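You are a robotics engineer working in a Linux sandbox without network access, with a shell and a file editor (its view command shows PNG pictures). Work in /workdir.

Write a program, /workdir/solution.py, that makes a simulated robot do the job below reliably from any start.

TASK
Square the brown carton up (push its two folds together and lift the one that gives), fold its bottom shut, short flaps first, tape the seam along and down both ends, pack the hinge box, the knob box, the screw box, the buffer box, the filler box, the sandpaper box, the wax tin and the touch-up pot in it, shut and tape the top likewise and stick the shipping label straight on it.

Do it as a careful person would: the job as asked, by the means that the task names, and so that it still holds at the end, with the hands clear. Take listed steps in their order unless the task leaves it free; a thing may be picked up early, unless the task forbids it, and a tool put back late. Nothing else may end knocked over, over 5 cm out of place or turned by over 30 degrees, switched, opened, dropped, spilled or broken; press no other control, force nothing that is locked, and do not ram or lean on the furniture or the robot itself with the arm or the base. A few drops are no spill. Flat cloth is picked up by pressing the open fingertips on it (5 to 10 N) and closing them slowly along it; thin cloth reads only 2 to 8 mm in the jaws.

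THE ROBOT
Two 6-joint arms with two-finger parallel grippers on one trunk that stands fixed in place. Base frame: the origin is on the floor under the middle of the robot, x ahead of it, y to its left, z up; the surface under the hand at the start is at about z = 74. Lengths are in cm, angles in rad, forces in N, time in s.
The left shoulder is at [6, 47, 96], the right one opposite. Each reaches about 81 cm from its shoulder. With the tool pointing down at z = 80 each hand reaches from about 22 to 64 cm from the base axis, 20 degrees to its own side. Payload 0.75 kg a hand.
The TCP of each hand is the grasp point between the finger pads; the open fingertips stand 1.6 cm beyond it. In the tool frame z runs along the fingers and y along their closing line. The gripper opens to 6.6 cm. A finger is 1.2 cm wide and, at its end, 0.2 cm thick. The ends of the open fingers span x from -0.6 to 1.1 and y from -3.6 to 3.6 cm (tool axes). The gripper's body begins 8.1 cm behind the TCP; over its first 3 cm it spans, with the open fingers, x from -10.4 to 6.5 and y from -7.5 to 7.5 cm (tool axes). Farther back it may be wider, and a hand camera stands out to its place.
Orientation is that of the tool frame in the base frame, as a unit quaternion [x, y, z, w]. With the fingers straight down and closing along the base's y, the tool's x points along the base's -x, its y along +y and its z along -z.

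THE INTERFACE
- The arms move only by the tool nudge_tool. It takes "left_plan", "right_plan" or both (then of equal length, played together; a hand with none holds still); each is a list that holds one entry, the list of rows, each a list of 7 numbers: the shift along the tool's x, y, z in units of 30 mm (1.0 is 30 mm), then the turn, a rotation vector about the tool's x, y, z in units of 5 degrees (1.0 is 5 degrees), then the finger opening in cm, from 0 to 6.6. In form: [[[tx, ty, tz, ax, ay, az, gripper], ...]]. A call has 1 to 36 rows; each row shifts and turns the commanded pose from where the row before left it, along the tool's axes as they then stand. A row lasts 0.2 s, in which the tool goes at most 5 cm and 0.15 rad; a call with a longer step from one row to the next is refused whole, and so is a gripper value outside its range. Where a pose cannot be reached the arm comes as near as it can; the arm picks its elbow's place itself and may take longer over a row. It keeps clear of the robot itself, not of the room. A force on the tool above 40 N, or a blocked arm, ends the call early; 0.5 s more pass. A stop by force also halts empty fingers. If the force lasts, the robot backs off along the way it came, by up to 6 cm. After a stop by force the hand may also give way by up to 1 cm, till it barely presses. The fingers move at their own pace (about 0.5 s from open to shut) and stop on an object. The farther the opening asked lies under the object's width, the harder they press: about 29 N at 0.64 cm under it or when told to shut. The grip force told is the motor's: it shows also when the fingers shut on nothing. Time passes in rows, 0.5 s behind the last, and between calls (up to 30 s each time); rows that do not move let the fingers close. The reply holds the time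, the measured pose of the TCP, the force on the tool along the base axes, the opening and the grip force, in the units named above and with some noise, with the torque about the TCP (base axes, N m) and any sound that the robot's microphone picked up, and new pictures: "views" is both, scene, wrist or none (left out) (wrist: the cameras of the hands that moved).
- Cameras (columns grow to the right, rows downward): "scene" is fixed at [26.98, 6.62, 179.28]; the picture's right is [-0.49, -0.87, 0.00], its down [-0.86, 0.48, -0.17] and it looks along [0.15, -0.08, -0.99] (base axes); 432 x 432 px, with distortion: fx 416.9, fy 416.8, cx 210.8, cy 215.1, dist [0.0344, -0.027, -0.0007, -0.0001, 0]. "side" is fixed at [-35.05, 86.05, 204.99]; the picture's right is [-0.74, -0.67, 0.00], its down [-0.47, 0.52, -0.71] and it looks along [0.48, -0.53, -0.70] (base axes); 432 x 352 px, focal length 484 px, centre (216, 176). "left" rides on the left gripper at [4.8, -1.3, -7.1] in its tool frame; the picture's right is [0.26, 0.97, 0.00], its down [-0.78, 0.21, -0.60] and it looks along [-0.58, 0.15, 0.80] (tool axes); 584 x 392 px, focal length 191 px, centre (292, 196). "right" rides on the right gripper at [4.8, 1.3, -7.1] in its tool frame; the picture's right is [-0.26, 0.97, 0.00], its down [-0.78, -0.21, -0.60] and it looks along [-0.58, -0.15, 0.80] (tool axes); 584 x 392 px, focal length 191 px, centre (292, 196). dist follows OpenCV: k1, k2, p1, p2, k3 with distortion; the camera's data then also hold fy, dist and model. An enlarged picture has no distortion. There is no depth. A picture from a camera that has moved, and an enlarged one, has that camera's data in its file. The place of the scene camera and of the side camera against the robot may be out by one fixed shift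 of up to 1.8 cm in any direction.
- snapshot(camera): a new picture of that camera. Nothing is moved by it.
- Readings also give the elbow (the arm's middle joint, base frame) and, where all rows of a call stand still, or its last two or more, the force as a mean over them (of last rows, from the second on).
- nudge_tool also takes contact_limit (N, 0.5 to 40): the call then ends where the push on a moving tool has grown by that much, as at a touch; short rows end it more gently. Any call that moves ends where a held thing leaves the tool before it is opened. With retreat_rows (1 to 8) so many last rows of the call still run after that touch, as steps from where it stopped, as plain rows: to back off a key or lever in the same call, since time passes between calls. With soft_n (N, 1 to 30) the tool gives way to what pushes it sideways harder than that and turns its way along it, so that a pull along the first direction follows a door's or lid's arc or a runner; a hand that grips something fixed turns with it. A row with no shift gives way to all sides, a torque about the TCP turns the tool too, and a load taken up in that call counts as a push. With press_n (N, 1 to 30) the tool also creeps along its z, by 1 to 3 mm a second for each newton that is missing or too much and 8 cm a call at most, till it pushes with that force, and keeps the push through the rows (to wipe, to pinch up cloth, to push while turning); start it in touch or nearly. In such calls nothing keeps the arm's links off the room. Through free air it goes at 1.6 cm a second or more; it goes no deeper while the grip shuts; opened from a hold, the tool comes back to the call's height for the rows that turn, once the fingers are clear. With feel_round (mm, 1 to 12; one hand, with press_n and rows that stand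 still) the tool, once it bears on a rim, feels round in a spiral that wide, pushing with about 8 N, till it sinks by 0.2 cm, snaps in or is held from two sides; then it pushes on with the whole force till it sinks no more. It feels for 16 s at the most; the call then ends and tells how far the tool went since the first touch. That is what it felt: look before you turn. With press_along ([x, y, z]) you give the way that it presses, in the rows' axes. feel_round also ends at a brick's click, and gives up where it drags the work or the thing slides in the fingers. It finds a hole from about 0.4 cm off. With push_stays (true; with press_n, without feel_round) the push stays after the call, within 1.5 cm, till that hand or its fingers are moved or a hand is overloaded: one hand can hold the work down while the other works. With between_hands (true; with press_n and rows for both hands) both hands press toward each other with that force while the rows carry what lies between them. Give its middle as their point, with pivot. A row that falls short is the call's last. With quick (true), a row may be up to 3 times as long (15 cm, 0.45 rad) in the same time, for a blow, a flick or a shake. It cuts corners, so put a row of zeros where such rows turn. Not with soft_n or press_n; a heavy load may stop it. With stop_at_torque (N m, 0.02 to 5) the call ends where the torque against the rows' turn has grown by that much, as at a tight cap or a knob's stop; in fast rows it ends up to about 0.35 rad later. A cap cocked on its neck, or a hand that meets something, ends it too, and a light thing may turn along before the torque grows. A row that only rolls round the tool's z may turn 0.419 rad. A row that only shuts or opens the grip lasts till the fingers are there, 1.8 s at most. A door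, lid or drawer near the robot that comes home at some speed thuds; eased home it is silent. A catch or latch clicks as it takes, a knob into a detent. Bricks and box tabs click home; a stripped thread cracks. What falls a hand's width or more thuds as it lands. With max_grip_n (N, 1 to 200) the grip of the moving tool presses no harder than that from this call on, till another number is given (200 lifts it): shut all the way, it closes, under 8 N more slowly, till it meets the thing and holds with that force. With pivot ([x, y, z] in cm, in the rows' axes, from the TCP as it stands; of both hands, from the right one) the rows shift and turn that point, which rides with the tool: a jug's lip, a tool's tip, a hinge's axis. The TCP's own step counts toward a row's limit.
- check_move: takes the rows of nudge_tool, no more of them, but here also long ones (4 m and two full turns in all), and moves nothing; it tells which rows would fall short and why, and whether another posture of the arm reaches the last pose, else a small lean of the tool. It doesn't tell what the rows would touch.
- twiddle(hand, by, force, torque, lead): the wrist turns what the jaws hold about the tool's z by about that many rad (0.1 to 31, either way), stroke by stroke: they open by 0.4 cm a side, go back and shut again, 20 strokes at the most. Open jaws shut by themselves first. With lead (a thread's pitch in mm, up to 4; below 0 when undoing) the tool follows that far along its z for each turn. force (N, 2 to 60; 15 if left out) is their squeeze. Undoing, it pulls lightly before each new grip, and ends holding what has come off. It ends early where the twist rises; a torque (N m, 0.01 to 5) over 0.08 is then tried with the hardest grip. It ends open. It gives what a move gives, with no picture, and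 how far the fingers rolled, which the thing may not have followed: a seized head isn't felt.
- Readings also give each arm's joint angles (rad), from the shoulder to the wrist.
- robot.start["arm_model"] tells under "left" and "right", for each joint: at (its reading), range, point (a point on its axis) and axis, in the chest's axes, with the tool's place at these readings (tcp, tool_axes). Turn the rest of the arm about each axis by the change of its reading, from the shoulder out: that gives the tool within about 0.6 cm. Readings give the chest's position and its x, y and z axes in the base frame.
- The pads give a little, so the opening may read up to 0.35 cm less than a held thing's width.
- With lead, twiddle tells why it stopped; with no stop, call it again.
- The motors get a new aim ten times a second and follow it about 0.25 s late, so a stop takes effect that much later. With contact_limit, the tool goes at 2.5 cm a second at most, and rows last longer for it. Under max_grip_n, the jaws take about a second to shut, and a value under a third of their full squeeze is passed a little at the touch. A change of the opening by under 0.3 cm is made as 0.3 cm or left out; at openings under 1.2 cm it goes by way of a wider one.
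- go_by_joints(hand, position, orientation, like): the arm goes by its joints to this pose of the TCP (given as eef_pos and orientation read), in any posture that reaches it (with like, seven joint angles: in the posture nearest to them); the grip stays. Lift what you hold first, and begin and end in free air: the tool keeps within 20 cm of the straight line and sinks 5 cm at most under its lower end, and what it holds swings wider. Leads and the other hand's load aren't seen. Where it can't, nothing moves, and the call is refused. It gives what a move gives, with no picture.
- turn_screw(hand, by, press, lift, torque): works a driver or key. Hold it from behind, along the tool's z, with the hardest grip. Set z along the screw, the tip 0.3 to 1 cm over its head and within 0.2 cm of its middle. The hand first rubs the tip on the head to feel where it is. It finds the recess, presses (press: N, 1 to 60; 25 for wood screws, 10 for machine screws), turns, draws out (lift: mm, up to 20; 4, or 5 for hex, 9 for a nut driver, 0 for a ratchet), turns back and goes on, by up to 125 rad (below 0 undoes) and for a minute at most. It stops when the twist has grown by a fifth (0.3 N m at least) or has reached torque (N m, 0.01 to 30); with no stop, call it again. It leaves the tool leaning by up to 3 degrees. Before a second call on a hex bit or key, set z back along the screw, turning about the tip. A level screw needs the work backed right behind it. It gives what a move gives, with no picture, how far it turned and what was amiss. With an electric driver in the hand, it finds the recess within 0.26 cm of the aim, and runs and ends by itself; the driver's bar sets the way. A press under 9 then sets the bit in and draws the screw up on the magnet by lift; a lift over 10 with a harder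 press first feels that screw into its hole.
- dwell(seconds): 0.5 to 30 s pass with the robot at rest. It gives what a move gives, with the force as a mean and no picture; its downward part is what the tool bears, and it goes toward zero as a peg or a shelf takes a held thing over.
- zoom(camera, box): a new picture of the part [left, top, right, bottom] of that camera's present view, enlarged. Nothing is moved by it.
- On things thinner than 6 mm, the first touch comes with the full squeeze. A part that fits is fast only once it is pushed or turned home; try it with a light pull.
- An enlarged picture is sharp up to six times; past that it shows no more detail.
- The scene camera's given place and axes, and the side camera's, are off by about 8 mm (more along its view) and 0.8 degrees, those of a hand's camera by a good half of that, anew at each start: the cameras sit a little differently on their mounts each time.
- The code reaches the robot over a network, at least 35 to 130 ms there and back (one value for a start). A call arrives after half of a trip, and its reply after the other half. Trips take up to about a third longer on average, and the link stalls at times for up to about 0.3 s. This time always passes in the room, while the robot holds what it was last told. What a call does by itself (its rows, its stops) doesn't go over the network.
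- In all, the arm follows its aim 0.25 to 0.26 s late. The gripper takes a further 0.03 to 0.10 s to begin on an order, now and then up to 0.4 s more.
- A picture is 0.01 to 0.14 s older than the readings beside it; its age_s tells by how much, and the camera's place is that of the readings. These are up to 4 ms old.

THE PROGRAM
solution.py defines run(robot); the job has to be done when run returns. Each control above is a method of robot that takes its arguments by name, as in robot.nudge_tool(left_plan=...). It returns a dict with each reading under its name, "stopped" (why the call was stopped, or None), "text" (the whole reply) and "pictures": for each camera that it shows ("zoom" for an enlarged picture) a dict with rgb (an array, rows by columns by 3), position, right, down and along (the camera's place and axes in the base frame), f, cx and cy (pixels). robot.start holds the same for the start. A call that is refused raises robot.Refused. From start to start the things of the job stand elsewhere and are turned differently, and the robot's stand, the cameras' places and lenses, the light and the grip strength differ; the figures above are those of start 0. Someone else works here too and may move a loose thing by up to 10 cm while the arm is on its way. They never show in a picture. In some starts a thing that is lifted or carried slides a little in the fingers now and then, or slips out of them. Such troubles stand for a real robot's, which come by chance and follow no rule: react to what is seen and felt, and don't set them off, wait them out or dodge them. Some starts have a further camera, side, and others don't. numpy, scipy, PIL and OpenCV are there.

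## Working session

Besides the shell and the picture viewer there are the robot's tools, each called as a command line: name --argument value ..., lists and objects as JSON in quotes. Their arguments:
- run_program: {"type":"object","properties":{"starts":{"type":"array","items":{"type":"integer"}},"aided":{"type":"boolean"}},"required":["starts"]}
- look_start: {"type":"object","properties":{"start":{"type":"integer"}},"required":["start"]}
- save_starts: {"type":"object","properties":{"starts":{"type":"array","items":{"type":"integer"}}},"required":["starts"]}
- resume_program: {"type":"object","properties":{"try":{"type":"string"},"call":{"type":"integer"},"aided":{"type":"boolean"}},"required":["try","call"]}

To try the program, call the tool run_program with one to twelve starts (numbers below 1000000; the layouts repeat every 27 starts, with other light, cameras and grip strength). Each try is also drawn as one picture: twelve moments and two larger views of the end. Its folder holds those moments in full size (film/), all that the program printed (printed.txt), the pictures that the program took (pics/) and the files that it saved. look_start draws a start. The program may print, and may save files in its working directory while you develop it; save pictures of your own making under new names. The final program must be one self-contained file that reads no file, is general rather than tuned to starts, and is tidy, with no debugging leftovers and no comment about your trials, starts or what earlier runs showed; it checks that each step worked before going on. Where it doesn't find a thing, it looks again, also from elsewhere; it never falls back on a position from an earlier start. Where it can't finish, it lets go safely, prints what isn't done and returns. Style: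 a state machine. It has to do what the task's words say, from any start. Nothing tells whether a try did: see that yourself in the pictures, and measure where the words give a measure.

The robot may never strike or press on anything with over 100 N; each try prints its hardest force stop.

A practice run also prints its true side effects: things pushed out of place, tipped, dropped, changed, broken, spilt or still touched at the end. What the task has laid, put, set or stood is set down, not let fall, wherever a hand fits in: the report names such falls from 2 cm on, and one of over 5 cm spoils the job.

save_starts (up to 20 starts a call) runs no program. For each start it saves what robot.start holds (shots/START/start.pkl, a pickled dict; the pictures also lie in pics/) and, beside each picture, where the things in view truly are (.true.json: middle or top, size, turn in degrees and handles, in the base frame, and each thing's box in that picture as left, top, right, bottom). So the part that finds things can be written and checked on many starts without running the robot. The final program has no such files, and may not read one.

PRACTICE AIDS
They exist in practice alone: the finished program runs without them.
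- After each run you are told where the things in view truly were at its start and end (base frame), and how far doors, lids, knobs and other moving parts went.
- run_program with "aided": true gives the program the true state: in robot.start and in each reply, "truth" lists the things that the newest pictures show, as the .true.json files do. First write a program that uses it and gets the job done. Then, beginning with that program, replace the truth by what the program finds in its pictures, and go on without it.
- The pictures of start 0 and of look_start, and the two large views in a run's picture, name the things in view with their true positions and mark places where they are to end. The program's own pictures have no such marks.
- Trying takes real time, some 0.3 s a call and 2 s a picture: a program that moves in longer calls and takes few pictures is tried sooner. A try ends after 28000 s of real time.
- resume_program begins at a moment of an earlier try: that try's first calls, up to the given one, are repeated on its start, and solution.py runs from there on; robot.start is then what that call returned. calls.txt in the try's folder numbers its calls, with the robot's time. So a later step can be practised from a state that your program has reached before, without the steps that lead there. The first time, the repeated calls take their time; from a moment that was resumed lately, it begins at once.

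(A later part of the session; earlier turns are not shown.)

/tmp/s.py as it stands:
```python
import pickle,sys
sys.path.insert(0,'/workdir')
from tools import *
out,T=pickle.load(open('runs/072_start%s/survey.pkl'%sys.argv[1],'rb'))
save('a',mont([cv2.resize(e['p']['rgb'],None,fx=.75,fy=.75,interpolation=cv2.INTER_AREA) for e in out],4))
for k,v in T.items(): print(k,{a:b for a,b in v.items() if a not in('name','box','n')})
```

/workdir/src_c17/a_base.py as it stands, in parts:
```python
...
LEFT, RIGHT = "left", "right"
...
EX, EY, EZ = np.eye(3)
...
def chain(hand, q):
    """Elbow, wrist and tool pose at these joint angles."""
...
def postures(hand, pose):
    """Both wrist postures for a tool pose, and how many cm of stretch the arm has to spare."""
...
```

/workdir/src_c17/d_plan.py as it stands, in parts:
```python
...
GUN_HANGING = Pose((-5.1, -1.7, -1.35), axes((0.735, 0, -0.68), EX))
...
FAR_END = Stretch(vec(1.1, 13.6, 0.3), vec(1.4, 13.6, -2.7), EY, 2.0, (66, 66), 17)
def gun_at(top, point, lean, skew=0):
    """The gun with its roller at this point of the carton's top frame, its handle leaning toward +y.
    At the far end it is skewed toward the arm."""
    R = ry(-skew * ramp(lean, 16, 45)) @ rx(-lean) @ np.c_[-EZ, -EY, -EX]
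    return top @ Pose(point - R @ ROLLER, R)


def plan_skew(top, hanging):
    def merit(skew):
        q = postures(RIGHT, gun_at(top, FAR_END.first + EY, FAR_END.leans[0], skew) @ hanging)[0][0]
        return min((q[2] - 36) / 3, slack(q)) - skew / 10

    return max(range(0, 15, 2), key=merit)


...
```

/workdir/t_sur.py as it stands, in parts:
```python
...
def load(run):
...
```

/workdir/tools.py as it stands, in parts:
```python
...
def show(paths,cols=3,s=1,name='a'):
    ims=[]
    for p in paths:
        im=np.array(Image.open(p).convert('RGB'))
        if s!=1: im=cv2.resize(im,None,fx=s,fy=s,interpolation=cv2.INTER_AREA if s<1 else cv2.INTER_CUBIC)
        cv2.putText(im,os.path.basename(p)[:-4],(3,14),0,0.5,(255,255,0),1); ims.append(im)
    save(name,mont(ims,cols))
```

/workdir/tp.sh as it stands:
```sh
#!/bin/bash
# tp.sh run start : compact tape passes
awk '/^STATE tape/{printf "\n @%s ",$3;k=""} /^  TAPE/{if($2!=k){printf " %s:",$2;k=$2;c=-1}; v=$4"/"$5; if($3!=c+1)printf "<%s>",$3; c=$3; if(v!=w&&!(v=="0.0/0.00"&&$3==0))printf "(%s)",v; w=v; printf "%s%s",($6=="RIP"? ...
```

```bash
cd /workdir; sed -n '197,203p' runs/092_start121/calls.txt | cut -c1-300; grep -n "TAPE F" runs/092_start121/log.txt | head -7; grep -n "TAPE F" runs/092_start126/log.txt | head -13;  cat far_tab.py | head -30; cat t_sur.py | head -20
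```

```text
197 369.8 s nudge_tool
198 369.8 s snapshot
199 371.6 s nudge_tool
200 371.6 s snapshot
201 372.3 s nudge_tool
202 372.3 s snapshot
203 373.7 s nudge_tool
229:  TAPE F 0 0.0 0.00 RIP 15 . -1.0,13.4,-1.9,L61 trim [0.01 0.15 0.99]
231:  TAPE F 1 0.0 0.00 RIP 16 . -1.3,13.4,-2.9,L60 trim [-0.02 0.15 1.01]
233:  TAPE F 2 0.0 0.00 - 16 . -1.8,13.5,-4.1,L59 trim [-0.06 0.15 1.05]
235:  TAPE F 3 0.0 0.00 - 16 . -1.8,13.5,-5.1,L59 trim [-0. 0.15 1.12]
237:  TAPE F 3.4 0.0 0.40 - 16 . -2.9,13.7,-6.1,L56 trim [0.04 0.15 1.14]
239:  TAPE F 3.4 1.1 0.30 - 16 . -2.7,13.9,-9.4,L58 trim [0.17 0.15 2.2 ]
259:  TAPE F 0 0.0 0.00 - 14 . -2.2,13.8,-3.0,L55 trim [-0.15 0.13 0.89]
261:  TAPE F 1 0.0 0.00 - 14 . -2.5,13.9,-4.2,L55 trim [-0.1 0.13 0.9 ]
263:  TAPE F 2 0.0 0.00 - 14 . -2.5,14.0,-5.1,L54 trim [-0.14 0.13 0.82]
265:  TAPE F 1 0.0 0.40 - 14 . -3.3,14.3,-4.9,L51 trim [-0.18 0.13 0.85]
267:  TAPE F 1 1.1 0.30 - 14 . -2.5,14.2,-5.0,L51 trim [-0.27 0.13 0.95]
269:  TAPE F 1 -1.1 0.30 - 14 . -5.0,14.2,-4.7,L51 trim [-0.27 0.13 0.9 ]
271:  TAPE F 1 2.0 0.30 - 14 . -2.3,14.3,-4.7,L51 trim [-0.18 0.13 0.86]
273:  TAPE F 3 0.0 0.00 - 14 . -4.1,14.3,-6.7,L52 trim [-0.07 0.13 0.81]
275:  TAPE F 3.4 0.0 0.40 - 14 . -3.8,14.5,-7.4,L50 trim [-0.17 0.13 0.85]
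277:  TAPE F 3.4 1.1 0.30 - 14 SNAP -3.6,14.4,-10.1,L52 trim [-0.06 0.13 2.2 ]
279:  TAPE F 3.4 -1.1 0.30 - 14 . -5.4,14.4,-6.0,L50 trim [-0.1 0.13 1.46]
281:  TAPE F 3.4 2.0 0.30 - 14 . -2.6,14.4,-9.4,L52 trim [-0.01 0.13 2.2 ]
import re,sys,glob
for d in sorted(glob.glob('runs/%s_start*'%sys.argv[1])):
    rows=[];cur=None
    for l in open(d+'/log.txt'):
        if l.startswith('STATE tape'): cur={'n':l.split()[2]}; rows.append(cur)
        if l.startswith('  GUN') and cur is not None: cur['gun']=re.search(r'roller err (\[.*?\])',l).group(1) if 'roller err' in l else ''
        m=re.match(r'  TAPE (\w) (\S+) (\S+) (\S+) (\S+) (\d+) (\S+) (\S+) trim (.*)',l)
        if m and m[8]!='.':
            k=m[1]+m[2]
            if k not in cur and k in('N0','N3','S0','S12','S23','F0','F1','F2','F3'):
                x,y,z,L=m[8].split(','); cur[k]='%4.1f,%s%s'%(float(x)-float(m[3]),z if m[1]!='S' else y,'*' if m[5]=='RIP' else '')+(L if k=='F0' else '')
        if 'CARTON' in l and cur is None or 'CARTON' in l: last=re.search(r'err (\[.*?\]) yaw (\S+)',l)
        if l.startswith('STATE tape'): cur['c']=last.group(1)+last.group(2) if last else ''
    for r in rows:
        if 'F0' in r: print(d[-2:],r['n'],r.get('gun'),'|',' '.join('%s:%s'%(k,r.get(k,'')) for k in('N0','N3','S0','S12','S23','F0','F1','F2','F3')))
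import sys,glob,pickle,time,json,os,types
for f in ('a_base','b_shapes','c_vision','d_plan','e_job'): exec(open('/workdir/src/%s.py'%f).read())
m=types.ModuleType('devmod'); sys.modules['devmod']=m; vars(m).update({k:v for k,v in globals().items() if isinstance(v,type)})
from tools import save,mont,pic,truth
np.set_printoptions(precision=2,suppress=True,linewidth=200)
PAINT=np.uint8([(0,0,0),(255,0,255),(60,90,60),(180,140,90),(130,130,130),(255,255,255),(0,0,255),(0,200,200),(255,255,0),(255,0,0),(255,128,0),(140,0,200),(0,255,0)])
def load(run):
    arms=pickle.load(open(run+'/state.pkl','rb'))[1]['arms']; V=[]
    P={h:sorted(glob.glob(run+'/pics/*_%s.png'%h))[:9] for h in SIDE}
    cam=lambda p:Pose(p['position'],axes(p['along'],p['right']))
    seat={h:arms[h].reported.inv()@cam(pic(P[h][0])) for h in SIDE}
    for k,poses in enumerate(SURVEY):
        for h,pose in zip(SIDE,poses):
            a=arms[h]; g=postures(h,pose)[0][0]; a.commands(np.linspace(a.aim,g,10)[1:]); p=pic(P[h][k+1])
            a.reported=cam(p)@seat[h].inv(); a.joints=inverse(h,a.reported,g); V.append(View(a,p))
    return V
def calibrated(run):
    f='/tmp/sur_%s.pkl'%os.path.basename(run)
    if os.path.exists(f):
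        V=pickle.load(open(f,'rb'))
```

```bash
cd /workdir; grep -c "glossy_green\|def hover" src/c_vision.py src/e_job.py; cat > t_far.py <<'E'
from t_sur import *
def state(run,name_n):
    f=open('runs/%s/state.pkl'%run,'rb')
    while 1:
        k,d=pickle.load(f)
        if k==name_n: return d
if __name__=='__main__':
  for run,n,trim in (('092_start121',134,(0.04,.15,1.14)),('092_start126',153,(-.17,.13,.85)),('092_start114',138,(0,.1,1))):
    d=state(run,n); top=d['carton'].top; a=d['arms'][RIGHT]; sk=plan_skew(top,GUN_HANGING)
    print(run,d['carton'].values[:3],'skew',sk,a.offsets)
    for aside,dp,cm in ((0,0,0),(0,0,3),(0,.4,3.4),(1.1,.3,3.4),(-1.1,.3,3.4),(2,.3,3.4),(1.1,.3,1),(2,.3,1)):
        p=FAR_END.first+(FAR_END.last-FAR_END.first)*cm/3
        o=[]
        for pt in (p+.3*EY,p-EY*2*(1+dp)):
            pose=gun_at(top,pt+aside*EX+trim,66,sk)@GUN_HANGING; q=postures(RIGHT,pose)[0][0]; o.append((q-a.offsets).round())
        print(aside,dp,cm,*o,pose.p.round(1),chain(RIGHT,q)[1].round(1),chain(RIGHT,q)[0].round(1))
E
python3 t_far.py; grep -n "^STAND\|^MAST\|^PARKED\|^ROLLER\|^ROLL\|^GUN " -A1 src/*.py | cut -c1-220
```

```text
src/c_vision.py:2
src/e_job.py:1
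092_start121 [35.17 -8.5  52.62] skew 10 [ 0.72  0.1   0.14 -2.31  0.36  1.66]
0 0 0 [104.  47.  50. -77.  93.  30.] [102.  42.  59. -77.  91.  34.] [ 13.4   8.9 105.1] [ -6.    5.6 108.6] [  0.5 -23.1 114.3]
0 0 3 [103.  48.  52. -77.  92.  34.] [102.  44.  61. -77.  90.  38.] [ 13.5   9.1 102.1] [ -5.9   5.8 105.6] [  0.5 -22.5 113.4]
0 0.4 3.4 [103.  49.  53. -77.  92.  34.] [101.  43.  64. -77.  89.  39.] [ 14.2   8.7 101.7] [ -5.2   5.4 105.2] [  0.8 -22.7 113.9]
1.1 0.3 3.4 [103.  51.  49. -77.  91.  33.] [101.  45.  60. -77.  89.  37.] [ 14.7   9.7 101.7] [ -4.7   6.3 105.2] [  1.  -22.1 113. ]
-1.1 0.3 3.4 [104.  47.  56. -77.  92.  36.] [102.  42.  66. -77.  90.  41.] [ 13.4   7.9 101.7] [ -6.    4.6 105.2] [  0.5 -23.2 114.4]
2 0.3 3.4 [102.  53.  45. -77.  91.  31.] [100.  46.  57. -78.  88.  36.] [ 15.3  10.4 101.7] [ -4.2   7.1 105.2] [  1.2 -21.6 112.3]
1.1 0.3 1 [103.  49.  47. -77.  92.  29.] [101.  43.  59. -77.  89.  34.] [ 14.6   9.5 104.1] [ -4.8   6.2 107.6] [  1.  -22.6 113.8]
2 0.3 1 [102.  51.  43. -77.  92.  28.] [100.  45.  56. -78.  89.  33.] [ 15.1  10.2 104.1] [ -4.3   6.9 107.6] [  1.2 -22.1 113.1]
092_start126 [34.8  -8.75 51.88] skew 10 [-0.13  0.14  0.19  2.08 -0.84 -0.23]
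0 0 0 [105.  47.  49. -81.  95.  32.] [103.  42.  59. -81.  93.  36.] [ 13.1   8.7 104.8] [ -6.4   5.7 108.3] [  0.4 -23.  114.1]
0 0 3 [105.  49.  52. -81.  94.  36.] [103.  44.  60. -81.  92.  40.] [ 13.3   9.  101.8] [ -6.2   5.9 105.3] [  0.3 -22.3 113.1]
0 0.4 3.4 [105.  49.  52. -81.  94.  36.] [103.  43.  63. -81.  91.  41.] [ 13.9   8.5 101.4] [ -5.5   5.5 104.9] [  0.6 -22.6 113.6]
1.1 0.3 3.4 [104.  51.  48. -81.  94.  35.] [102.  45.  59. -82.  91.  40.] [ 14.5   9.5 101.4] [ -5.    6.4 104.9] [  0.8 -21.9 112.7]
-1.1 0.3 3.4 [105.  48.  55. -81.  95.  38.] [104.  42.  65. -81.  92.  43.] [ 13.1   7.8 101.4] [ -6.3   4.7 104.9] [  0.3 -23.  114.2]
2 0.3 3.4 [103.  53.  44. -81.  93.  33.] [101.  47.  57. -82.  90.  38.] [ 15.   10.2 101.4] [ -4.4   7.1 104.9] [  1.1 -21.5 112.1]
1.1 0.3 1 [104.  50.  46. -81.  94.  31.] [102.  44.  58. -82.  92.  37.] [ 14.3   9.3 103.8] [ -5.1   6.3 107.3] [  0.9 -22.5 113.5]
2 0.3 1 [103.  52.  43. -82.  94.  30.] [101.  45.  55. -82.  91.  35.] [ 14.9  10.  103.8] [ -4.6   7.  107.3] [  1.1 -22.  112.9]
092_start114 [38.92 -8.38 53.  ] skew 12 [ 0.08  0.08 -0.04  2.29 -1.44 -2.45]
0 0 0 [101.  43.  58. -84.  91.  39.] [ 99.  39.  65. -84.  89.  42.] [ 16.8   8.5 104.9] [ -2.7   5.  107.9] [  2.1 -23.7 115.4]
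0 0 3 [101.  45.  60. -84.  90.  43.] [ 99.  42.  67. -84.  88.  46.] [ 17.    8.7 101.9] [ -2.5   5.2 104.9] [  2.1 -22.9 114.4]
0 0.4 3.4 [101.  46.  60. -84.  90.  43.] [ 99.  41.  69. -85.  87.  47.] [ 17.6   8.3 101.5] [ -1.8   4.8 104.5] [  2.4 -23.1 114.8]
1.1 0.3 3.4 [100.  48.  56. -84.  89.  42.] [ 98.  43.  66. -85.  86.  46.] [ 18.1   9.3 101.5] [ -1.3   5.7 104.5] [  2.6 -22.5 113.9]
-1.1 0.3 3.4 [102.  44.  63. -84.  90.  45.] [100.  39.  72. -84.  88.  49.] [ 16.8   7.5 101.5] [ -2.7   4.  104.5] [  2.  -23.6 115.3]
2 0.3 3.4 [ 99.  49.  53. -84.  89.  40.] [ 97.  44.  63. -85.  86.  44.] [ 18.7  10.  101.5] [ -0.8   6.5 104.5] [  2.8 -22.  113.3]
1.1 0.3 1 [100.  46.  55. -84.  90.  39.] [ 98.  41.  64. -84.  87.  43.] [ 18.    9.1 103.9] [ -1.5   5.6 106.9] [  2.6 -23.1 114.8]
2 0.3 1 [ 99.  47.  52. -84.  89.  37.] [ 97.  42.  62. -85.  87.  41.] [ 18.5   9.8 103.9] [ -0.9   6.3 106.9] [  2.8 -22.6 114.2]
src/b_shapes.py:143:ROLLER = vec(14.1, -5.15, 0)
src/b_shapes.py:144:ROLL, ROLL_RADIUS = vec(3.85, 0.7, 0), 5.3
src/b_shapes.py-145-GUN_HIGH = 2.9
src/b_shapes.py:146:GUN = np.vstack([drum(ROLL, ROLL_RADIUS, -2.9, 2.5), drum(ROLL, ROLL_RADIUS, -1, 1), drum(ROLLER, 1.2, -2.6, 2.6),
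src/b_shapes.py-147-                 [vec(x, -1.7 + y, z) for x in np.arange(-15, -1.5, 1.2) for y in (-1.1, 1.1) for z in (-1.7, 1.7)]])
--
src/d_plan.py:6:STAND = Block("robot's stand", Pose((0, 0, 70)), (15.5, 70, 13.5))
src/d_plan.py:7:MAST = Block("robot's mast", Pose((-24, 0, 110)), (9, 8, 50))
src/d_plan.py-8-SLEEVE = 3.2 * np.vstack([np.eye(3), -np.eye(3)])
--
src/d_plan.py:133:PARKED = {hand: stance(28, -33 * side, 110, 50 * side, 0) for hand, side in SIDE.items()}
src/d_plan.py-134-LENS, CLEAR_VIEW = vec(4.8, 0, -7.1), 9
```

```bash
cd /workdir; python3 far_tab.py 091; python3 far_tab.py 092; for d in runs/092_*; do echo -n "${d##*_} "; grep -m1 -o "measure_gun.* G[0-9]*" $d/log.txt | grep -o "G[0-9]*$"; echo; done | tr -s '\n' | tr '\n' ' '
```

```text
60 279 [0.41 -0.35 -0.05] | N0:-0.2,-3.7 N3:-0.2,-1.7 S0: 1.1,-12.2* S12:-0.2,1.4 S23:-1.0,11.5 F0:-3.0,-4.5*L53 F1:-3.8,-5.6 F2:-3.8,-6.7 F3:-3.7,-7.7
62 148 [-0.5 -0.63 -0.24] | N0: 0.1,-3.3* N3: 0.3,-0.2 S0: 0.2,-12.7* S12: 0.4,-0.4 S23: 0.5,10.7 F0: 0.9,-1.1*L60 F1: 0.7,-2.2* F2: 0.8,-3.5 F3: 1.0,-4.3*
65 158 [0.1 0.31 -0.02] | N0: 0.1,-3.9* N3:-0.1,-0.8* S0: 0.1,-11.8* S12: 0.1,0.1 S23: 0.8,10.8* F0: 1.5,-0.8*L61 F1: 1.1,-1.5 F2: 1.1,-2.6* F3: 1.2,-3.7
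66 175 [-0.3 0.53 0.57] | N0: 0.9,-4.2 N3: 0.7,-1.3* S0: 0.6,-13.5* S12:-0.8,1.1 S23:-2.0,13.0 F0:-0.7,-1.9*L58 F1:-0.7,-2.7 F2:-0.5,-3.7 F3:-0.6,-4.7*
69 140 [0.3 -0.47 0.12] | N0:-0.1,-3.7* N3:-0.2,-0.5* S0:-0.3,-12.1* S12:-0.4,0.1 S23:-0.1,11.0* F0:-0.8,-2.5*L57 F1:-1.0,-3.5 F2:-1.2,-4.4 F3:-1.1,-5.6
69 243 [0.27 -0.5 0.26] | N0: 0.3,-4.1* N3: 0.0,-1.2* S0:-0.0,-11.1* S12:-0.4,0.5* S23:-1.0,11.5 F0:-1.4,-2.8*L56 F1:-1.7,-4.0 F2:-1.8,-4.8* F3:-1.8,-5.8
70 164 [0.23 -0.6 -0.16] | N0:-0.6,-3.9* N3:-0.8,-0.9* S0:-0.6,-11.2* S12:-0.2,1.0 S23: 0.2,11.8 F0: 0.8,-1.9*L60 F1: 0.8,-3.0 F2: 0.7,-4.1* F3: 0.1,-4.7
71 166 [0.02 0.01 0.16] | N0: 0.1,-3.7* N3:-0.2,-0.7 S0: 0.3,-13.4* S12:-0.5,-0.5 S23:-0.6,10.6* F0:-0.3,0.4L64 F1:-0.8,-2.0* F2:-0.8,-3.2 F3:-1.0,-3.4
75 154 [0.08 -0.07 0.09] | N0:-0.4,-3.8* N3:-0.3,-0.8* S0:-0.1,-11.7* S12:-0.1,0.4* S23:-0.5,11.1* F0:-0.0,-1.7*L60 F1:-0.1,-3.1* F2:-0.5,-4.0* F3:-0.4,-5.0
78 128 [0.45 -0.68 0. ] | N0: 0.1,-3.7* N3: 0.1,-0.5 S0: 0.2,-12.1* S12:-0.3,0.2 S23:-0.2,11.1 F0:-0.5,-1.8*L59 F1:-0.7,-2.9* F2:-0.9,-4.1* F3:-0.7,-5.1
80 138 [0.16 -0.02 0.47] | N0:-0.9,-4.5* N3:-0.9,-1.3* S0:-0.5,-12.1* S12:-1.2,-0.1 S23:-2.3,10.8 F0:-1.6,-1.8*L59 F1:-1.9,-2.7* F2:-1.9,-3.9* F3:-2.0,-4.6*
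83 195 [-0.86 -0.62 -0.23] | N0:-0.6,-3.7* N3:-0.7,-0.5 S0:-0.7,-12.1 S12:-0.4,0.5* S23:-0.1,12.8 F0: 0.4,-0.5*L64 F1: 0.5,-1.7 F2: 0.3,-2.8* F3: 0.4,-3.7
08 123 [-0.07 -0.01 0.1 ] | N0:-0.0,-3.6* N3:-0.4,-0.6* S0: 0.0,-12.2* S12:-0.6,0.2 S23:-1.1,10.9* F0:-1.0,-1.4*L60 F1:-1.2,-2.4* F2:-1.0,-3.3 F3:-1.3,-4.4*
10 156 [-0.26 -0.99 -0.22] | N0:-0.1,-3.4* N3:-0.3,-0.2 S0: 0.0,-11.3 S12: 0.1,0.7* S23: 0.7,11.4 F0: 1.0,-1.2*L61 F1: 0.6,-2.5* F2: 0.7,-3.3 F3: 0.8,-4.5*
12 136 [0.36 -0.07 0.12] | N0:-0.4,-4.0* N3:-0.3,-0.9* S0:-0.2,-12.0* S12:-0.7,0.2* S23:-0.9,11.1* F0:-1.3,-1.8*L58 F1:-1.5,-2.8* F2:-1.7,-3.9 F3:-1.8,-4.8
14 138 [-0.09 -0.37 -0.34] | N0:-0.1,-2.9* N3: 0.0,0.7* S0:-0.2,-12.6* S12: 0.9,-0.1 S23: 1.5,10.7* F0:-0.4,-2.3*L57 F1:-0.3,-3.0 F2:-0.3,-4.0* F3:-0.3,-5.1
14 240 [-0.08 -0.37 -0.36] | N0: 0.3,-3.0* N3: 0.3,0.8* S0: 0.5,-11.9 S12: 0.6,0.3* S23: 1.0,11.6 F0: 1.0,-0.9*L62 F1: 1.2,-1.8* F2: 1.1,-2.9 F3: 1.1,-3.9*
14 594 [-0.01 -0.19 -0.43] | N0: 0.3,-2.9* N3: 0.3,0.7* S0: 0.2,-11.8 S12:-0.1,0.5* S23:-0.3,11.1 F0: 0.3,0.2*L63 F1: 0.0,-1.7* F2: 0.1,-2.8* F3:-0.3,-3.8
17 137 [-0.15 0.58 -0.02] | N0:-0.0,-3.8* N3:-0.0,-0.6 S0: 0.2,-12.3* S12: 0.4,-0.1 S23: 0.5,10.7* F0: 0.2,-0.1*L61 F1: 0.3,-2.6* F2: 0.0,-3.7 F3: 0.1,-4.6*
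19 118 [0.36 -0.17 0.02] | N0:-0.3,-3.7* N3:-0.2,-0.6 S0: 0.3,-10.9* S12: 0.2,0.4* S23: 0.7,11.3* F0: 1.0,-1.1*L61 F1: 0.7,-2.4* F2: 0.8,-3.2 F3: 0.9,-4.5*
21 134 [0.09 -0.71 -0.11] | N0:-0.2,-3.6* N3:-0.4,-0.6 S0:-0.3,-12.0* S12:-0.1,0.3* S23:-0.5,11.4 F0:-1.0,-1.9*L61 F1:-1.3,-2.9* F2:-1.8,-4.1 F3:-1.8,-5.1
23 121 [0.32 -0.73 0.56] | N0:-0.4,-4.2* N3:-0.5,-1.2* S0:-0.1,-11.2* S12: 0.0,0.6* S23: 0.4,11.4 F0: 0.5,-1.7*L60 F1: 0.8,-3.1* F2: 0.6,-4.1* F3: 0.7,-5.0
26 153 [0.45 0.33 0.3 ] | N0:-0.2,-4.2 N3:-0.4,-1.9 S0:-0.5,-11.0* S12:-0.8,0.8* S23:-0.9,10.7* F0:-2.2,-3.0L55 F1:-2.5,-4.2 F2:-2.5,-5.1 F3:-4.1,-6.7
28 155 [0.95 -0.37 -0.11] | N0:-0.7,-3.9* N3:-0.8,-1.1* S0:-0.6,-11.1* S12:-0.8,0.7* S23:-1.6,11.6 F0:-2.1,-1.3*L61 F1:-2.1,-2.6 F2:-2.1,-3.7 F3:-2.2,-4.6*
28 438 [0.82 -0.27 -0.38] | N0:-0.7,-3.2* N3:-0.9,-0.6 S0:-0.7,-11.1* S12:-1.7,1.2 S23:-2.0,11.9 F0:-1.9,0.7L65 F1:-2.4,-1.4 F2:-2.4,-2.5 F3:
28 556 [0.9 -0.24 -0.59] | N0:-0.9,-2.7* N3:-0.9,0.4 S0:-0.9,-13.6 S12:-0.8,-1.2* S23:-0.3,9.9 F0: 0.1,0.7L65 F1:-0.4,-1.2 F2:-0.2,-2.1* F3:-0.1,-3.1
28 667 [1.04 0.42 -0.18] | N0:-0.7,-3.3 N3:-0.7,-0.3 S0:-0.8,-14.1 S12:-0.8,-1.8 S23:-0.5,9.5* F0: 0.3,1.5*L66 F1: 0.2,1.4* F2: 0.2,1.3* F3: 0.0,1.5
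28 782 [1.01 0.21 -0.23] | N0:-0.6,-3.1 N3:-0.7,-0.1 S0:-0.7,-14.1 S12:-0.9,-1.9* S23:-0.8,9.2 F0:-0.4,1.1*L64 F1:-1.4,-2.9* F2:-1.4,-3.8 F3:-1.6,-4.6
33 119 [0.41 -0.36 -0.04] | N0:-0.4,-3.6* N3:-0.6,-0.2 S0:-0.2,-11.8 S12:-0.2,0.3* S23:-0.6,11.2 F0:-0.3,-0.8*L61 F1:-0.3,-2.4* F2:-0.5,-3.4 F3:-0.6,-4.3*
33 528 [0.29 -0.22 -0.09] | N0:-0.4,-3.3* N3:-0.5,-0.6 S0:-0.3,-11.0* S12:-0.8,0.9* S23:-0.9,11.7 F0:-1.0,-0.9*L60 F1:-1.0,-2.1* F2:-1.3,-3.0 F3:-1.3,-4.1*
start108 G32 start110 G32 start112 G28 start114 G32 start117 G32 start119 G33 start121 G31 start123 G30 start126 G22 start128 G24 start131  start133 G33 
```

```bash
cd /workdir; for s in 121 126; do ./tp.sh 092 $s 1 | sed -n 3p | cut -c1-700; grep -E "CARTON|GUN|heard: [a-z]*(snap|thud)|TROUBLE" runs/092_start$s/log.txt | sed -n '5,16p' | cut -c1-200; done; ./tp.sh 092 133 1 | sed -n 3p | cut -c1-900;  grep -E "CARTON|GUN|TROUBLE" runs/092_start133/log.txt | tail -9| cut -c1-200; ./tp.sh 092 128 1 | sed -n 3,4p | cut -c1-1100
```

```text
 @232  N:-[-0.6,-14.0,-3.1,L-19]<0>(0.0/0.40)-[-0.7,-13.8,-2.8,L-20]<0>(1.1/0.30)-[0.5,-13.9,-3.0,L-20]<0>(-1.1/0.30)-[-1.8,-13.9,-3.0,L-20]<0>(2.0/0.30)-[1.4,-14.0,-2.9,L-20](0.0/0.00)-[-1.0,-14.6,-2.2,L-20]-[-1.3,-14.4,-1.0,L-20]-[-1.2,-14.5,0.1,L-20]<2>(0.0/0.40)-[-0.9,-13.8,-1.1,L-20]<2>(1.1/0.30)-[0.1,-13.9,-1.0,L-20]<2>(-1.1/0.30)-[-2.1,-13.9,-1.1,L-20]<2>(2.0/0.30)-[0.9,-14.0,-1.0,L-20] S:-[-1.3,-14.6,0.5,L-12]-[-1.0,-13.9,0.6,L-11]-[-1.2,-13.4,0.7,L-11]<1>(0.0/0.40)-[-1.0,-14.0,0.4,L-12]<1>(1.1/0.30)-[-0.0,-14.1,0.5,L-12]<1>(-1.1/0.30)-[-2.4,-14.1,0.4,L-11]<1>(2.0/0.30)-[1.0,-14.1,0.5,L-12] TROUBLE 
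  GUN m0.85 2 [0.13 -0.52 -0.07] 1.1 roller err [0.09 -0.71 -0.11] nominal err [-0.21 -0.19 -0.26]
TROUBLE tape 201 stopped in row 1 (right hand): the arm was blocked; the commanded pose is now the measured one [2148, 1732]
  CARTON assess bottom up 4 m0.86 [35.3 -8.8 52.2] err [0. -0.2 -0. ] yaw -1 tilt 90 wall [87.7]/89 flaps [105.1, 104.8, 90.1, 90.6] / [92. 91. 90. 91.] 0.5s
  GUN m0.91 2 [0.38 -0.68 0.41] 2.6 roller err [-0.02 -0.7 0.15] nominal err [-1.28 -0.06 -0.27]
TROUBLE tape 284 the tape does not stick [2146, 1729]
  CARTON assess bottom up 4 m0.86 [32.8 -7. 54.5] err [-0.2 -0.2 -0. ] yaw 0 tilt 90 wall [87.7]/87 flaps [104.8, 104.7, 90.0, 90.4] / [98. 95. 101. 93.] 0.8s
  GUN m0.86 2 [0.08 -0.6 0.12] 1.5 roller err [-0.18 -0.86 -0.24] nominal err [-0.8 -0.26 -0.35]
TROUBLE tape 365 the tape does not stick [2146, 1729]
  CARTON assess bottom up 4 m0.86 [32.8 -3.1 67.2] err [-0.2 -0.4 -0. ] yaw 0 tilt 90 wall [87.7]/87 flaps [104.7, 104.6, 89.8, 90.0] / [113. 94. 101. 98.] 0.7s
  GUN m0.89 2 [0.43 -1.05 0.28] 1.5 roller err [0.02 -0.92 0.41] nominal err [-0.73 0.08 -0.12]
TROUBLE tape 406 right hand out of reach, approached as far as the arm can: row 13 (row 13: the arm is stretched; short by 0.7 cm and 0.0 rad) [2138, 1566]
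TROUBLE recover 415 right hand out of reach, approached as far as the arm can: row 18 (row 18: the arm would meet the robot's body; short by 1.3 cm and 0.07 rad) [2389, 2380]
 @264  N:-[-0.4,-13.7,-2.9,L-20]<0>(0.0/0.40)-[-0.6,-13.6,-3.0,L-21]<0>(1.1/0.30)-[0.8,-13.9,-3.2,L-20]<0>(-1.1/0.30)-[-1.4,-13.7,-3.1,L-20]<0>(2.0/0.30)-[1.5,-13.7,-3.2,L-21](0.0/0.00)-[-0.5,-14.0,-2.0,L-21]-[-1.0,-14.3,-1.0,L-21]-[-0.9,-14.3,-0.1,L-21]<2>(0.0/0.40)-[-0.9,-13.7,-1.2,L-21]<2>(1.1/0.30)-[0.3,-13.9,-1.0,L-21]<2>(-1.1/0.30)-[-1.7,-13.6,-0.9,L-21]<2>(2.0/0.30)-[1.3,-14.0,-1.0,L-20] S:-[-0.9,-14.6,0.5,L-13]-[-0.7,-13.5,0.5,L-13]*--[-0.4,-11.1,1.5,L-13]-[-0.3,-9.9,1.5,L-13]<4>(0.0/0.40)-[-0.9,-10.6,1.4,L-15]<4>(1.1/0.30)-[0.2,-10.7,1.4,L-15]<4>(-1.1/0.30)-[-2.0,-10.8,1.5,L-15]<4>(2.0/0.30)-[1.5,-10.4,1.4,L-16] TROUBLE 
  GUN m0.87 2 [0.53 0. -0.07] 1.1 roller err [0.45 0.33 0.3 ] nominal err [0.14 0.29 -0.2 ]
227 411 seek:1711 r [15.8 9.7 96.9] e[-0.4 0.5 -4. ] F[-10 30 -14] g2.5 G22 T[0.64 0.49 -0.18] heard: snap
TROUBLE tape 233 stopped in row 3 (right hand): the force on the tool passed its limit at 40 N (the readings are from after the stop); the commanded pose is now the measured one [2153, 1738]
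  CARTON assess bottom up 4 m0.83 [35. -9.1 51.9] err [0. 0.3 -0. ] yaw -0 tilt 90 wall [88.6]/93 flaps [104.6, 104.2, 90.4, 90.7] / [90. 85. 91. 77.] 0.5s
  GUN m0.90 2 [0.58 -0.26 0.18] 1.9 roller err [0.6 0.01 0.06] nominal err [-0.19 0.24 -0.52]
TROUBLE tape 318 the tape does not stick [2146, 1729]
  CARTON assess bottom up 4 m0.85 [32.6 -7.1 51.9] err [-0.2 0.5 -0. ] yaw -0 tilt 90 wall [88.6]/88 flaps [104.3, 104.0, 90.4, 90.7] / [87. 85. 100. 90.] 0.5s
  GUN m0.89 2 [0.64 -0.34 0.27] 2.2 roller err [0.51 -0.06 0.32] nominal err [-0.5 0.23 -0.3 ]
TROUBLE tape 397 the tape does not stick [2146, 1729]
  CARTON assess bottom up 4 m0.86 [31.9 0.1 76.2] err [-0.2 0.4 -0. ] yaw 1 tilt 90 wall [88.6]/88 flaps [104.0, 103.9, 90.3, 90.5] / [84. 92. 87. 86.] 0.6s
TROUBLE tape 429 right hand out of reach, approached as far as the arm can: row 29 (row 29: the arm is stretched; short by 0.5 cm and 0.0 rad) [2132, 2121]
TROUBLE recover 437 right hand out of reach, approached as far as the arm can: row 8 (row 8: the arm would meet the robot's body; short by 1.0 cm and 0.052 rad) [2389, 2380]
 @423  N:*[-0.3,-13.4,-3.7,L-19]-[-0.3,-13.5,-2.9,L-18]-[-0.5,-13.4,-1.8,L-19]-[-0.5,-13.3,-0.8,L-19]<2>(0.0/0.40)-[-0.6,-13.4,-2.0,L-17]<2>(1.1/0.30)-[0.6,-13.5,-2.1,L-17]<2>(-1.1/0.30)-[-1.5,-13.5,-1.9,L-17]<2>(2.0/0.30)-[1.7,-13.3,-2.2,L-17] S:*[-0.1,-13.3,0.3,L-11]**-*-*-*-*--[-0.3,0.0,1.4,L-12]*-*-*--[-1.3,6.5,1.6,L4]-[-1.7,7.5,1.5,L7]<19>(0.0/0.40)-[-1.9,6.7,1.6,L4]<19>(1.1/0.30)-[-1.6,6.8,1.6,L4]<19>(-1.1/0.30)-[-5.2,6.7,1.7,L4]<19>(2.0/0.30)-[-2.9,6.7,1.8,L4]<21>(0.0/0.00)--[-4.2,9.6,1.8,L13]-[-4.1,10.8,1.8,L15]<22>(0.0/0.40)-[-4.3,9.9,1.7,L12]<22>(1.1/0.30)-[-3.0,9.8,1.7,L12]<22>(-1.1/0.30)-[-5.3,9.5,1.7,L14]<22>(2.0/0.30)-[-2.7,9.8,1.7,L13] TROUBLE 
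  CARTON pack upright 4 m0.73 [33.2 -5. 6.5] err [-0.5 -0.1 -0. ] yaw 2 tilt 90 wall [87.7]/90 flaps [4.1, 0.0, -0.0, 0.4] / [1. 1. 3. -5.] 0.1s
  CARTON fold_short upright 4 m0.78 [35.8 -8. 53.8] err [0.1 0.1 -0. ] yaw 1 tilt 90 wall [87.8]/90 flaps [85.0, 83.6, -0.0, 0.2] / [38. 85. -2. 1.] 0.3s
  CARTON fold_short upright 4 m0.77 [35.2 -8.9 53.8] err [0.1 -0.2 -0.1] yaw 1 tilt 90 wall [87.8]/90 flaps [85.0, 83.7, -0.0, 0.2] / [84. 84. -2. 0.] 0.2s
  CARTON fold_long upright 4 m0.89 [35.4 -8.8 53.4] err [0.2 -0. -0. ] yaw 0 tilt 90 wall [89.4]/90 flaps [87.8, 87.9, 51.0, 53.1] / [88. 88. 52. 54.] 0.1s
  GUN m0.84 2 [0.83 0.6 -0.19] 1.3 roller err [0.16 0.51 0.27] nominal err [-0.07 -0.15 -0.48]
TROUBLE tape 500 the tape does not stick [2146, 1729]
  CARTON assess upright 4 m0.91 [35.3 -8.8 53. ] err [0. 0.1 -0. ] yaw 0 tilt 90 wall [89.5]/90 flaps [90.0, 90.0, 90.2, 90.3] / [86. 86. 91. 94.] 0.5s
  GUN m0.84 2 [0.33 -0.15 0.2 ] 1.7 roller err [0.29 -0.22 -0.09] nominal err [-0.46 -0.1 -0.41]
  CARTON check_seam upright 4 m0.89 [35.3 -8.6 53. ] err [-0.1 0.4 -0. ] yaw 0 tilt 90 wall [89.6]/90 flaps [90.0, 90.0, 89.8, 90.3] / [90. 90. 89. 98.] 0.1s
 @438  N:*[-0.7,-13.5,-3.2,L-14]-[-0.7,-13.7,-2.4,L-14]*[-0.7,-13.7,-1.4,L-14]-[-0.9,-13.6,-0.6,L-14] S:*[-0.7,-11.1,1.4,L-12]--[-1.5,-9.1,1.5,L-13]-[-1.5,-7.8,1.5,L-14]<2>(0.0/0.40)-[-1.6,-9.2,1.4,L-13]<2>(1.1/0.30)*-*-*-*-*--[-0.6,1.2,1.6,L-9]-[-0.6,1.8,1.6,L-8]<12>(1.1/0.40)-[-0.7,0.7,1.5,L-8]<12>(2.2/0.30)-[0.3,0.8,1.5,L-8]<12>(0.0/0.30)-[-1.9,0.9,1.6,L-8]<12>(3.1/0.30)-[0.8,1.1,1.6,L-9]<14>(1.1/0.30)*-*-*-*-*-[-0.9,11.9,1.5,L17]<23.4>(1.1/0.40)-[-1.2,12.4,1.3,L16]<23.4>(2.2/0.30)-[0.1,12.1,1.5,L17]<23.4>(0.0/0.30)-[-2.5,12.2,1.4,L16]<23.4>(3.1/0.30)-[0.8,12.7,1.4,L15] F:(1.1/0.00)-[-0.8,13.0,0.7,L65]-[-1.3,13.8,-1.4,L63]-[-1.3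,13.7,-2.5,L63]<1>(1.1/0.40)-[-2.1,13.8,-1.8,L60]<1>(2.2/0.30)-[-1.4,14.0,-1.8,L60]<1>(0.0/0.30)-[-3.5,13.8,-1.8,L60] TROUBLE 
 @556  N:*[-0.9,-13.7,-2.7,L-18]-[-0.7,-13.5,-1.5,L-19]-[-0.9,-13.8,-0.6,L-18]-[-0.9,-13.6,0.4,L-18]<2>(0.0/0.40)-[-0.9,-13.8,-0.8,L-17]<2>(1.1/0.30)-[0.2,-13.4,-0.5,L-18]<2>(-1.1/0.30)-[-2.0,-13.7,-0.7,L-18]<2>(2.0/0.30)-[1.2,-13.7,-0.7,L-18] S:-[-0.9,-13.6,1.0,L-11]-[-0.8,-12.8,1.2,L-11]-[-0.7,-11.5,1.5,L-12]<1>(0.0/0.40)*--[-1.1,-10.1,1.6,L-13]*-*-*-*-*[-0.8,-1.2,1.5,L-8]-*-*-*-*-*-[-0.3,9.9,1.5,L16]<23.4>* F:-[0.1,12.8,0.7,L65]-[-0.4,13.6,-1.2,L64]*[-0.2,13.4,-2.1,L64]-[-0.1,13.5,-3.1,L64]<3.4>(0.0/0.40)-[0.1,13.6,-3.5,L64]<3.4>(1.1/0.30)-[1.0,13.6,-3.4,L64]<3.4>(-1.1/0.30)-[-1.2,13.5,-3.5,L64]<3.4>(2.0/0.30)-[1.8,13.5,-3.3,L64] =14
```

```bash
cd /workdir; cat tools.py | head -30; awk '/^STATE tape 423/{f=1} /^TROUBLE/{f=0} f' runs/092_start133/log.txt | grep -B1 "TAPE" | grep -v "^--" | paste - - | awk '{print $1,$3,$0}' | sed -E 's/ [0-9]+ [0-9]+ [a-z]+:[0-9]+ r \[[^]]*\]//' | cut -c1-170 | sed -n '1,50p' | awk 'NR<3 || NR>7'; ls runs/092_start133/pics | wc -l; ls runs/092_start133/pics | tail -5
```

```text
import pickle, json, numpy as np, cv2
from PIL import Image
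def st(i): return pickle.load(open(f'shots/{i}/start.pkl','rb'))
def truth(i):
    import glob
    out={}
    for f in sorted(glob.glob(f'shots/{i}/pics/*.true.json')):
        for t in json.load(open(f))['things']: out.setdefault(t['name'],t)
    return out
def save(name,img,s=1):
    if s!=1: img=cv2.resize(img,None,fx=s,fy=s,interpolation=cv2.INTER_CUBIC)
    Image.fromarray(img).save('v/'+name+'.png')
def mont(ims,cols):
    h=max(i.shape[0] for i in ims); w=max(i.shape[1] for i in ims)
    rows=(len(ims)+cols-1)//cols
    M=np.zeros((h*rows,w*cols,3),np.uint8)
    for k,i in enumerate(ims): M[k//cols*h:k//cols*h+i.shape[0],k%cols*w:k%cols*w+i.shape[1]]=i
    return M
import glob, sys, os
def lastrun():
    return sorted(glob.glob('runs/*'))[-1]
def pic(path):
    d=json.load(open(path[:-4]+'.json')); d={k:(np.array(v) if isinstance(v,list) else v) for k,v in d.items()}
    d['rgb']=np.array(Image.open(path).convert('RGB')); return d
def pics(run,pat='*'): return sorted(glob.glob(f'{run}/pics/{pat}.png'))
def show(paths,cols=3,s=1,name='a'):
    ims=[]
    for p in paths:
        im=np.array(Image.open(p).convert('RGB'))
        if s!=1: im=cv2.resize(im,None,fx=s,fy=s,interpolation=cv2.INTER_AREA if s<1 else cv2.INTER_CUBIC)
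435 lay:1727 e[0.4 -0.7 -0.6] F[13 -1 -3] g2.2 G32 T[-0.22 -0.45 0.12] heard: rip	  TAPE N 0 0.0 0.00 RIP 1 . -0.3,-13.4,-3.7,L-19 trim [0.27 -0.06 0.73]
437 lay:1727 e[0.5 -0.8 -0.7] F[13 0 -5] g2.2 G33 T[-0.19 -0.4 0.06]	  TAPE N 1 0.0 0.00 - 1 . -0.3,-13.5,-2.9,L-18 trim [0.34 -0.06 0.78]
449 seek:1711 e[0.5 -1. -0.7] F[14 1 -3] g2.2 G33 T[-0.31 -0.53 0.05]	  TAPE N 2 2.0 0.30 - 1 . 1.7,-13.3,-2.2,L-17 trim [0.56 -0.06 0.77]
453 lay:1727 e[0.2 -0.4 -0.1] F[3 -1 2] g2.2 G32 T[-0.26 -0.24 0.08] heard: rip	  TAPE S 0 0.0 0.00 RIP 2 . -0.1,-13.3,0.3,L-11 trim [0.33 0.37 0.77]
455 lay:1727 e[0.6 -0.7 0.4] F[5 -4 8] g2.2 G33 T[-0.47 -0.17 0.14] heard: rip	  TAPE S 1 0.0 0.00 RIP 3 . . trim [0.17 0.82 0.77]
456 lay:1727 e[-0.1 0.1 0.5] F[1 -1 6] g2.2 G33 T[0.19 0.5 0.12] heard: rip	  TAPE S 2 0.0 0.00 RIP 4 . . trim [-0.03 0.16 0.77]
457 lay:1727 e[0.2 0.1 0.2] F[5 1 9] g2.2 G33 T[0.34 0.64 0.11]	  TAPE S 3 0.0 0.00 - 4 . . trim [-0.28 -0.19 0.77]
458 lay:1727 e[0. 0.2 0.1] F[5 1 8] g2.2 G33 T[0.37 0.69 0.13] heard: rip	  TAPE S 4 0.0 0.00 RIP 5 . . trim [-0.37 -0.47 0.77]
459 lay:1727 e[0.1 0.1 0.2] F[2 0 8] g2.2 G33 T[0.23 0.6 0.18]	  TAPE S 5 0.0 0.00 - 5 . . trim [-0.39 -0.39 0.77]
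460 lay:1727 e[0.1 0.2 0.1] F[5 1 9] g2.2 G33 T[0.29 0.67 0.14] heard: rip	  TAPE S 6 0.0 0.00 RIP 6 . . trim [-0.43 -0.5 0.77]
461 lay:1727 e[0.1 -0. 0.2] F[4 0 5] g2.2 G33 T[0.22 0.52 0.15]	  TAPE S 7 0.0 0.00 - 6 . . trim [-0.34 -0.4 0.77]
462 lay:1727 e[0.1 0.1 0.2] F[4 1 8] g2.2 G33 T[0.27 0.64 0.12] heard: rip	  TAPE S 8 0.0 0.00 RIP 7 . . trim [-0.38 -0.46 0.77]
463 lay:1727 e[0.1 0.1 0.2] F[4 1 8] g2.2 G33 T[0.29 0.65 0.12]	  TAPE S 9 0.0 0.00 - 7 . . trim [-0.45 -0.44 0.77]
464 lay:1727 e[0.2 0.4 0.2] F[5 2 10] g2.2 G34 T[0.33 0.65 0.1 ] heard: rip	  TAPE S 10 0.0 0.00 RIP 8 . . trim [-0.62 -0.55 0.77]
465 lay:1727 e[0.2 0.2 0.2] F[5 3 9] g2.2 G34 T[0.3 0.63 0.12]	  TAPE S 11 0.0 0.00 - 8 . . trim [-0.61 -0.54 0.77]
468 lay:1727 e[0.3 0.3 0.4] F[4 2 9] g2.2 G33 T[0.2 0.6 0.1]	  TAPE S 12 0.0 0.00 - 8 . -0.3,0.0,1.4,L-12 trim [-0.67 -0.48 0.77]
470 lay:1727 e[0.3 0.3 0.3] F[5 2 8] g2.2 G33 T[0.22 0.48 0.08] heard: rip	  TAPE S 13 0.0 0.00 RIP 9 . . trim [-0.67 -0.35 0.77]
471 lay:1727 e[0.2 0.2 0.4] F[5 2 10] g2.2 G33 T[0.19 0.54 0.12]	  TAPE S 14 0.0 0.00 - 9 . . trim [-0.69 -0.32 0.77]
472 lay:1727 e[0.3 0.3 0.5] F[3 2 8] g2.2 G33 T[0.06 0.5 0.1 ] heard: rip	  TAPE S 15 0.0 0.00 RIP 10 . . trim [-0.69 -0.25 0.77]
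473 lay:1727 e[0.4 0.3 0.4] F[4 3 9] g2.2 G33 T[0.14 0.41 0.04]	  TAPE S 16 0.0 0.00 - 10 . . trim [-0.82 -0.16 0.77]
474 lay:1727 e[0.4 0.4 0.5] F[3 2 8] g2.2 G33 T[0.16 0.18 0.03] heard: rip	  TAPE S 17 0.0 0.00 RIP 11 . . trim [-0.87 -0.08 0.77]
475 lay:1727 e[0.2 0.2 0.5] F[2 2 7] g2.2 G32 T[-0.12 0.34 0.02]	  TAPE S 18 0.0 0.00 - 11 . . trim [-0.7 -0.01 0.77]
476 lay:1727 e[0.3 0.2 0.5] F[2 3 10] g2.2 G33 T[-0.05 0.39 0. ]	  TAPE S 19 0.0 0.00 - 11 . -1.3,6.5,1.6,L4 trim [-0.66 0.06 0.77]
478 lay:1727 e[0.2 0.2 0.4] F[2 3 7] g2.2 G33 T[-0.1 0.34 -0.05]	  TAPE S 20 0.0 0.00 - 11 . -1.7,7.5,1.5,L7 trim [-0.61 0.1 0.77]
480 seek:1711 e[0.4 0.4 0.6] F[3 5 11] g2.2 G33 T[-0.05 0.38 -0.08]	  TAPE S 19 0.0 0.40 - 11 . -1.9,6.7,1.6,L4 trim [-0.79 0.1 0.77]
482 seek:1711 e[0.3 0.3 0.4] F[1 3 7] g2.2 G33 T[-0.08 0.36 -0.07]	  TAPE S 19 1.1 0.30 - 11 . -1.6,6.8,1.6,L4 trim [-0.71 0.08 0.77]
484 seek:1711 e[0.2 0.3 0. ] F[3 6 7] g2.2 G33 T[-0.06 0.42 -0.04]	  TAPE S 19 -1.1 0.30 - 11 . -5.2,6.7,1.7,L4 trim [-0.63 0.06 0.77]
486 seek:1711 e[0.1 0.1 -0.3] F[1 2 4] g2.2 G33 T[-0.17 0.37 -0.03]	  TAPE S 19 2.0 0.30 - 11 . -2.9,6.7,1.8,L4 trim [-0.34 0.02 0.77]
488 lay:1727 e[0. 0.1 -0.3] F[0 1 -2] g2.2 G32 T[0.05 0.14 -0.09]	  TAPE S 21 0.0 0.00 - 11 . . trim [-0.2 0.05 0.77]
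489 lay:1727 e[0.1 0.1 -0.3] F[0 0 0] g2.2 G33 T[0.04 0.17 -0.11]	  TAPE S 22 0.0 0.00 - 11 . -4.2,9.6,1.8,L13 trim [-0.18 0.05 0.77]
491 lay:1727 e[-0. 0.2 -0.3] F[0 0 -1] g2.2 G33 T[0.06 0.09 -0.08]	  TAPE S 23 0.0 0.00 - 11 . -4.1,10.8,1.8,L15 trim [-0.15 0.01 0.77]
493 seek:1711 e[-0.1 0.1 -0.1] F[-1 1 1] g2.2 G33 T[-0.09 0.25 -0.08]	  TAPE S 22 0.0 0.40 - 11 . -4.3,9.9,1.7,L12 trim [-0.09 -0.01 0.77]
495 seek:1711 e[0. 0.2 -0.2] F[-1 0 2] g2.2 G33 T[-0.17 0.23 -0.1 ]	  TAPE S 22 1.1 0.30 - 11 . -3.0,9.8,1.7,L12 trim [-0.09 -0.01 0.77]
497 seek:1711 e[-0. 0.2 -0.3] F[2 3 3] g2.2 G32 T[-0.23 0.28 -0.13]	  TAPE S 22 -1.1 0.30 - 11 . -5.3,9.5,1.7,L14 trim [-0.12 0.02 0.77]
499 seek:1711 e[-0.1 0. -0.3] F[-1 0 0] g2.2 G33 T[0.05 0.1 -0.07]	  TAPE S 22 2.0 0.30 - 11 . -2.7,9.8,1.7,L13 trim [0.03 -0.04 0.77]
314
691_left.png
707_left.json
707_left.png
710_scene.json
710_scene.png
```

```bash
cd /workdir; python3 - <<'E'
from tools import *
import glob,re
P=sorted(glob.glob('runs/092_start133/pics/*_right.png')); N=[int(p.split('/')[-1][:3]) for p in P]
print([n for n in N if 420<n<505])
sel=[min(N,key=lambda n:abs(n-k)) for k in (436,454,469,477,481,485)]
print(sel)
show(['runs/092_start133/pics/%03d_right.png'%n for n in sel],3,0.85)
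E
```

```text
[432, 434, 451, 453, 466, 468, 470, 490, 492, 494, 496, 498, 500, 502, 504]
[434, 453, 468, 470, 490, 490]
```

View /workdir/v/a.png

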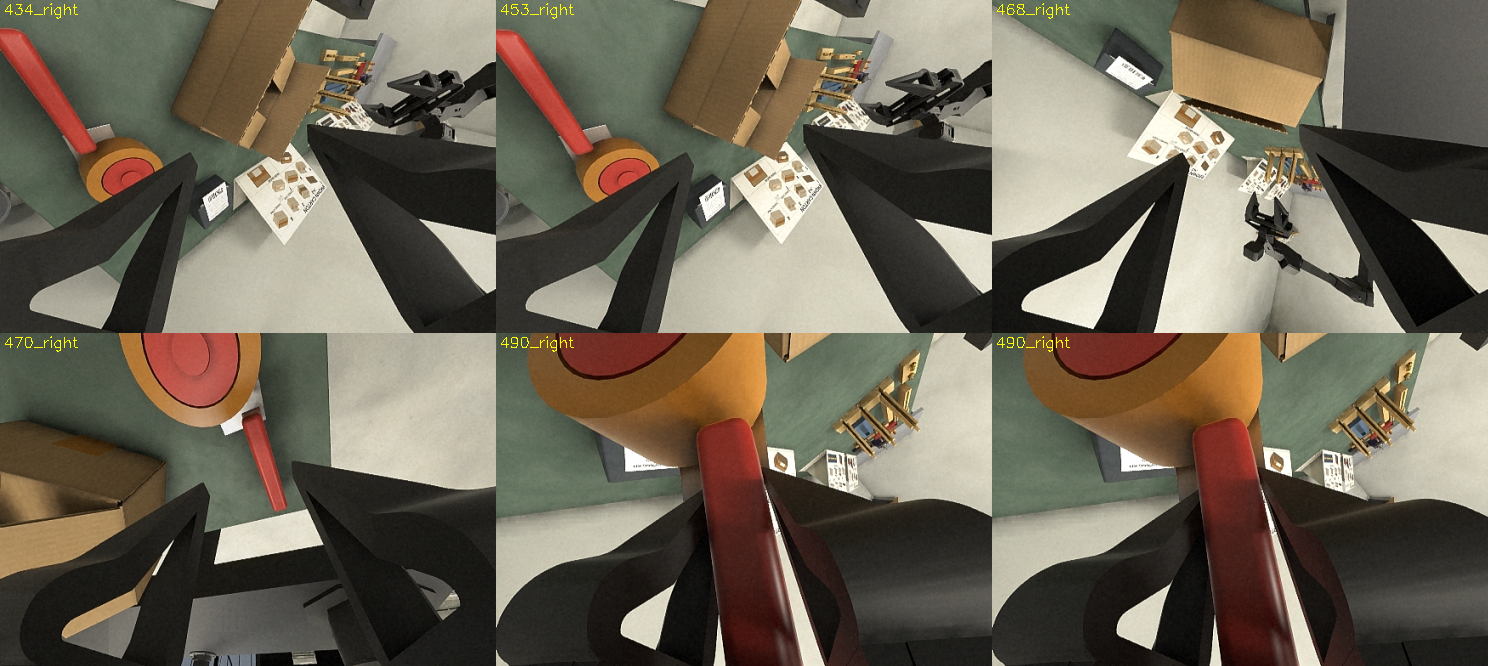

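```bash
cd /workdir; python3 - <<'E'
from tools import *
import glob,re
P=sorted(glob.glob('runs/092_start133/pics/*_right.png')); N=[int(p.split('/')[-1][:3]) for p in P]
S=[n for n in N if 488<n<570]; print(S)
sel=[S[k] for k in (0,8,9,10,13,14)]
show(['runs/092_start133/pics/%03d_right.png'%n for n in sel],3,0.85)
E
```

```text
[490, 492, 494, 496, 498, 500, 502, 504, 508, 523, 532, 534, 536, 538, 540, 542, 545, 547, 549, 551, 553, 555, 566]
```

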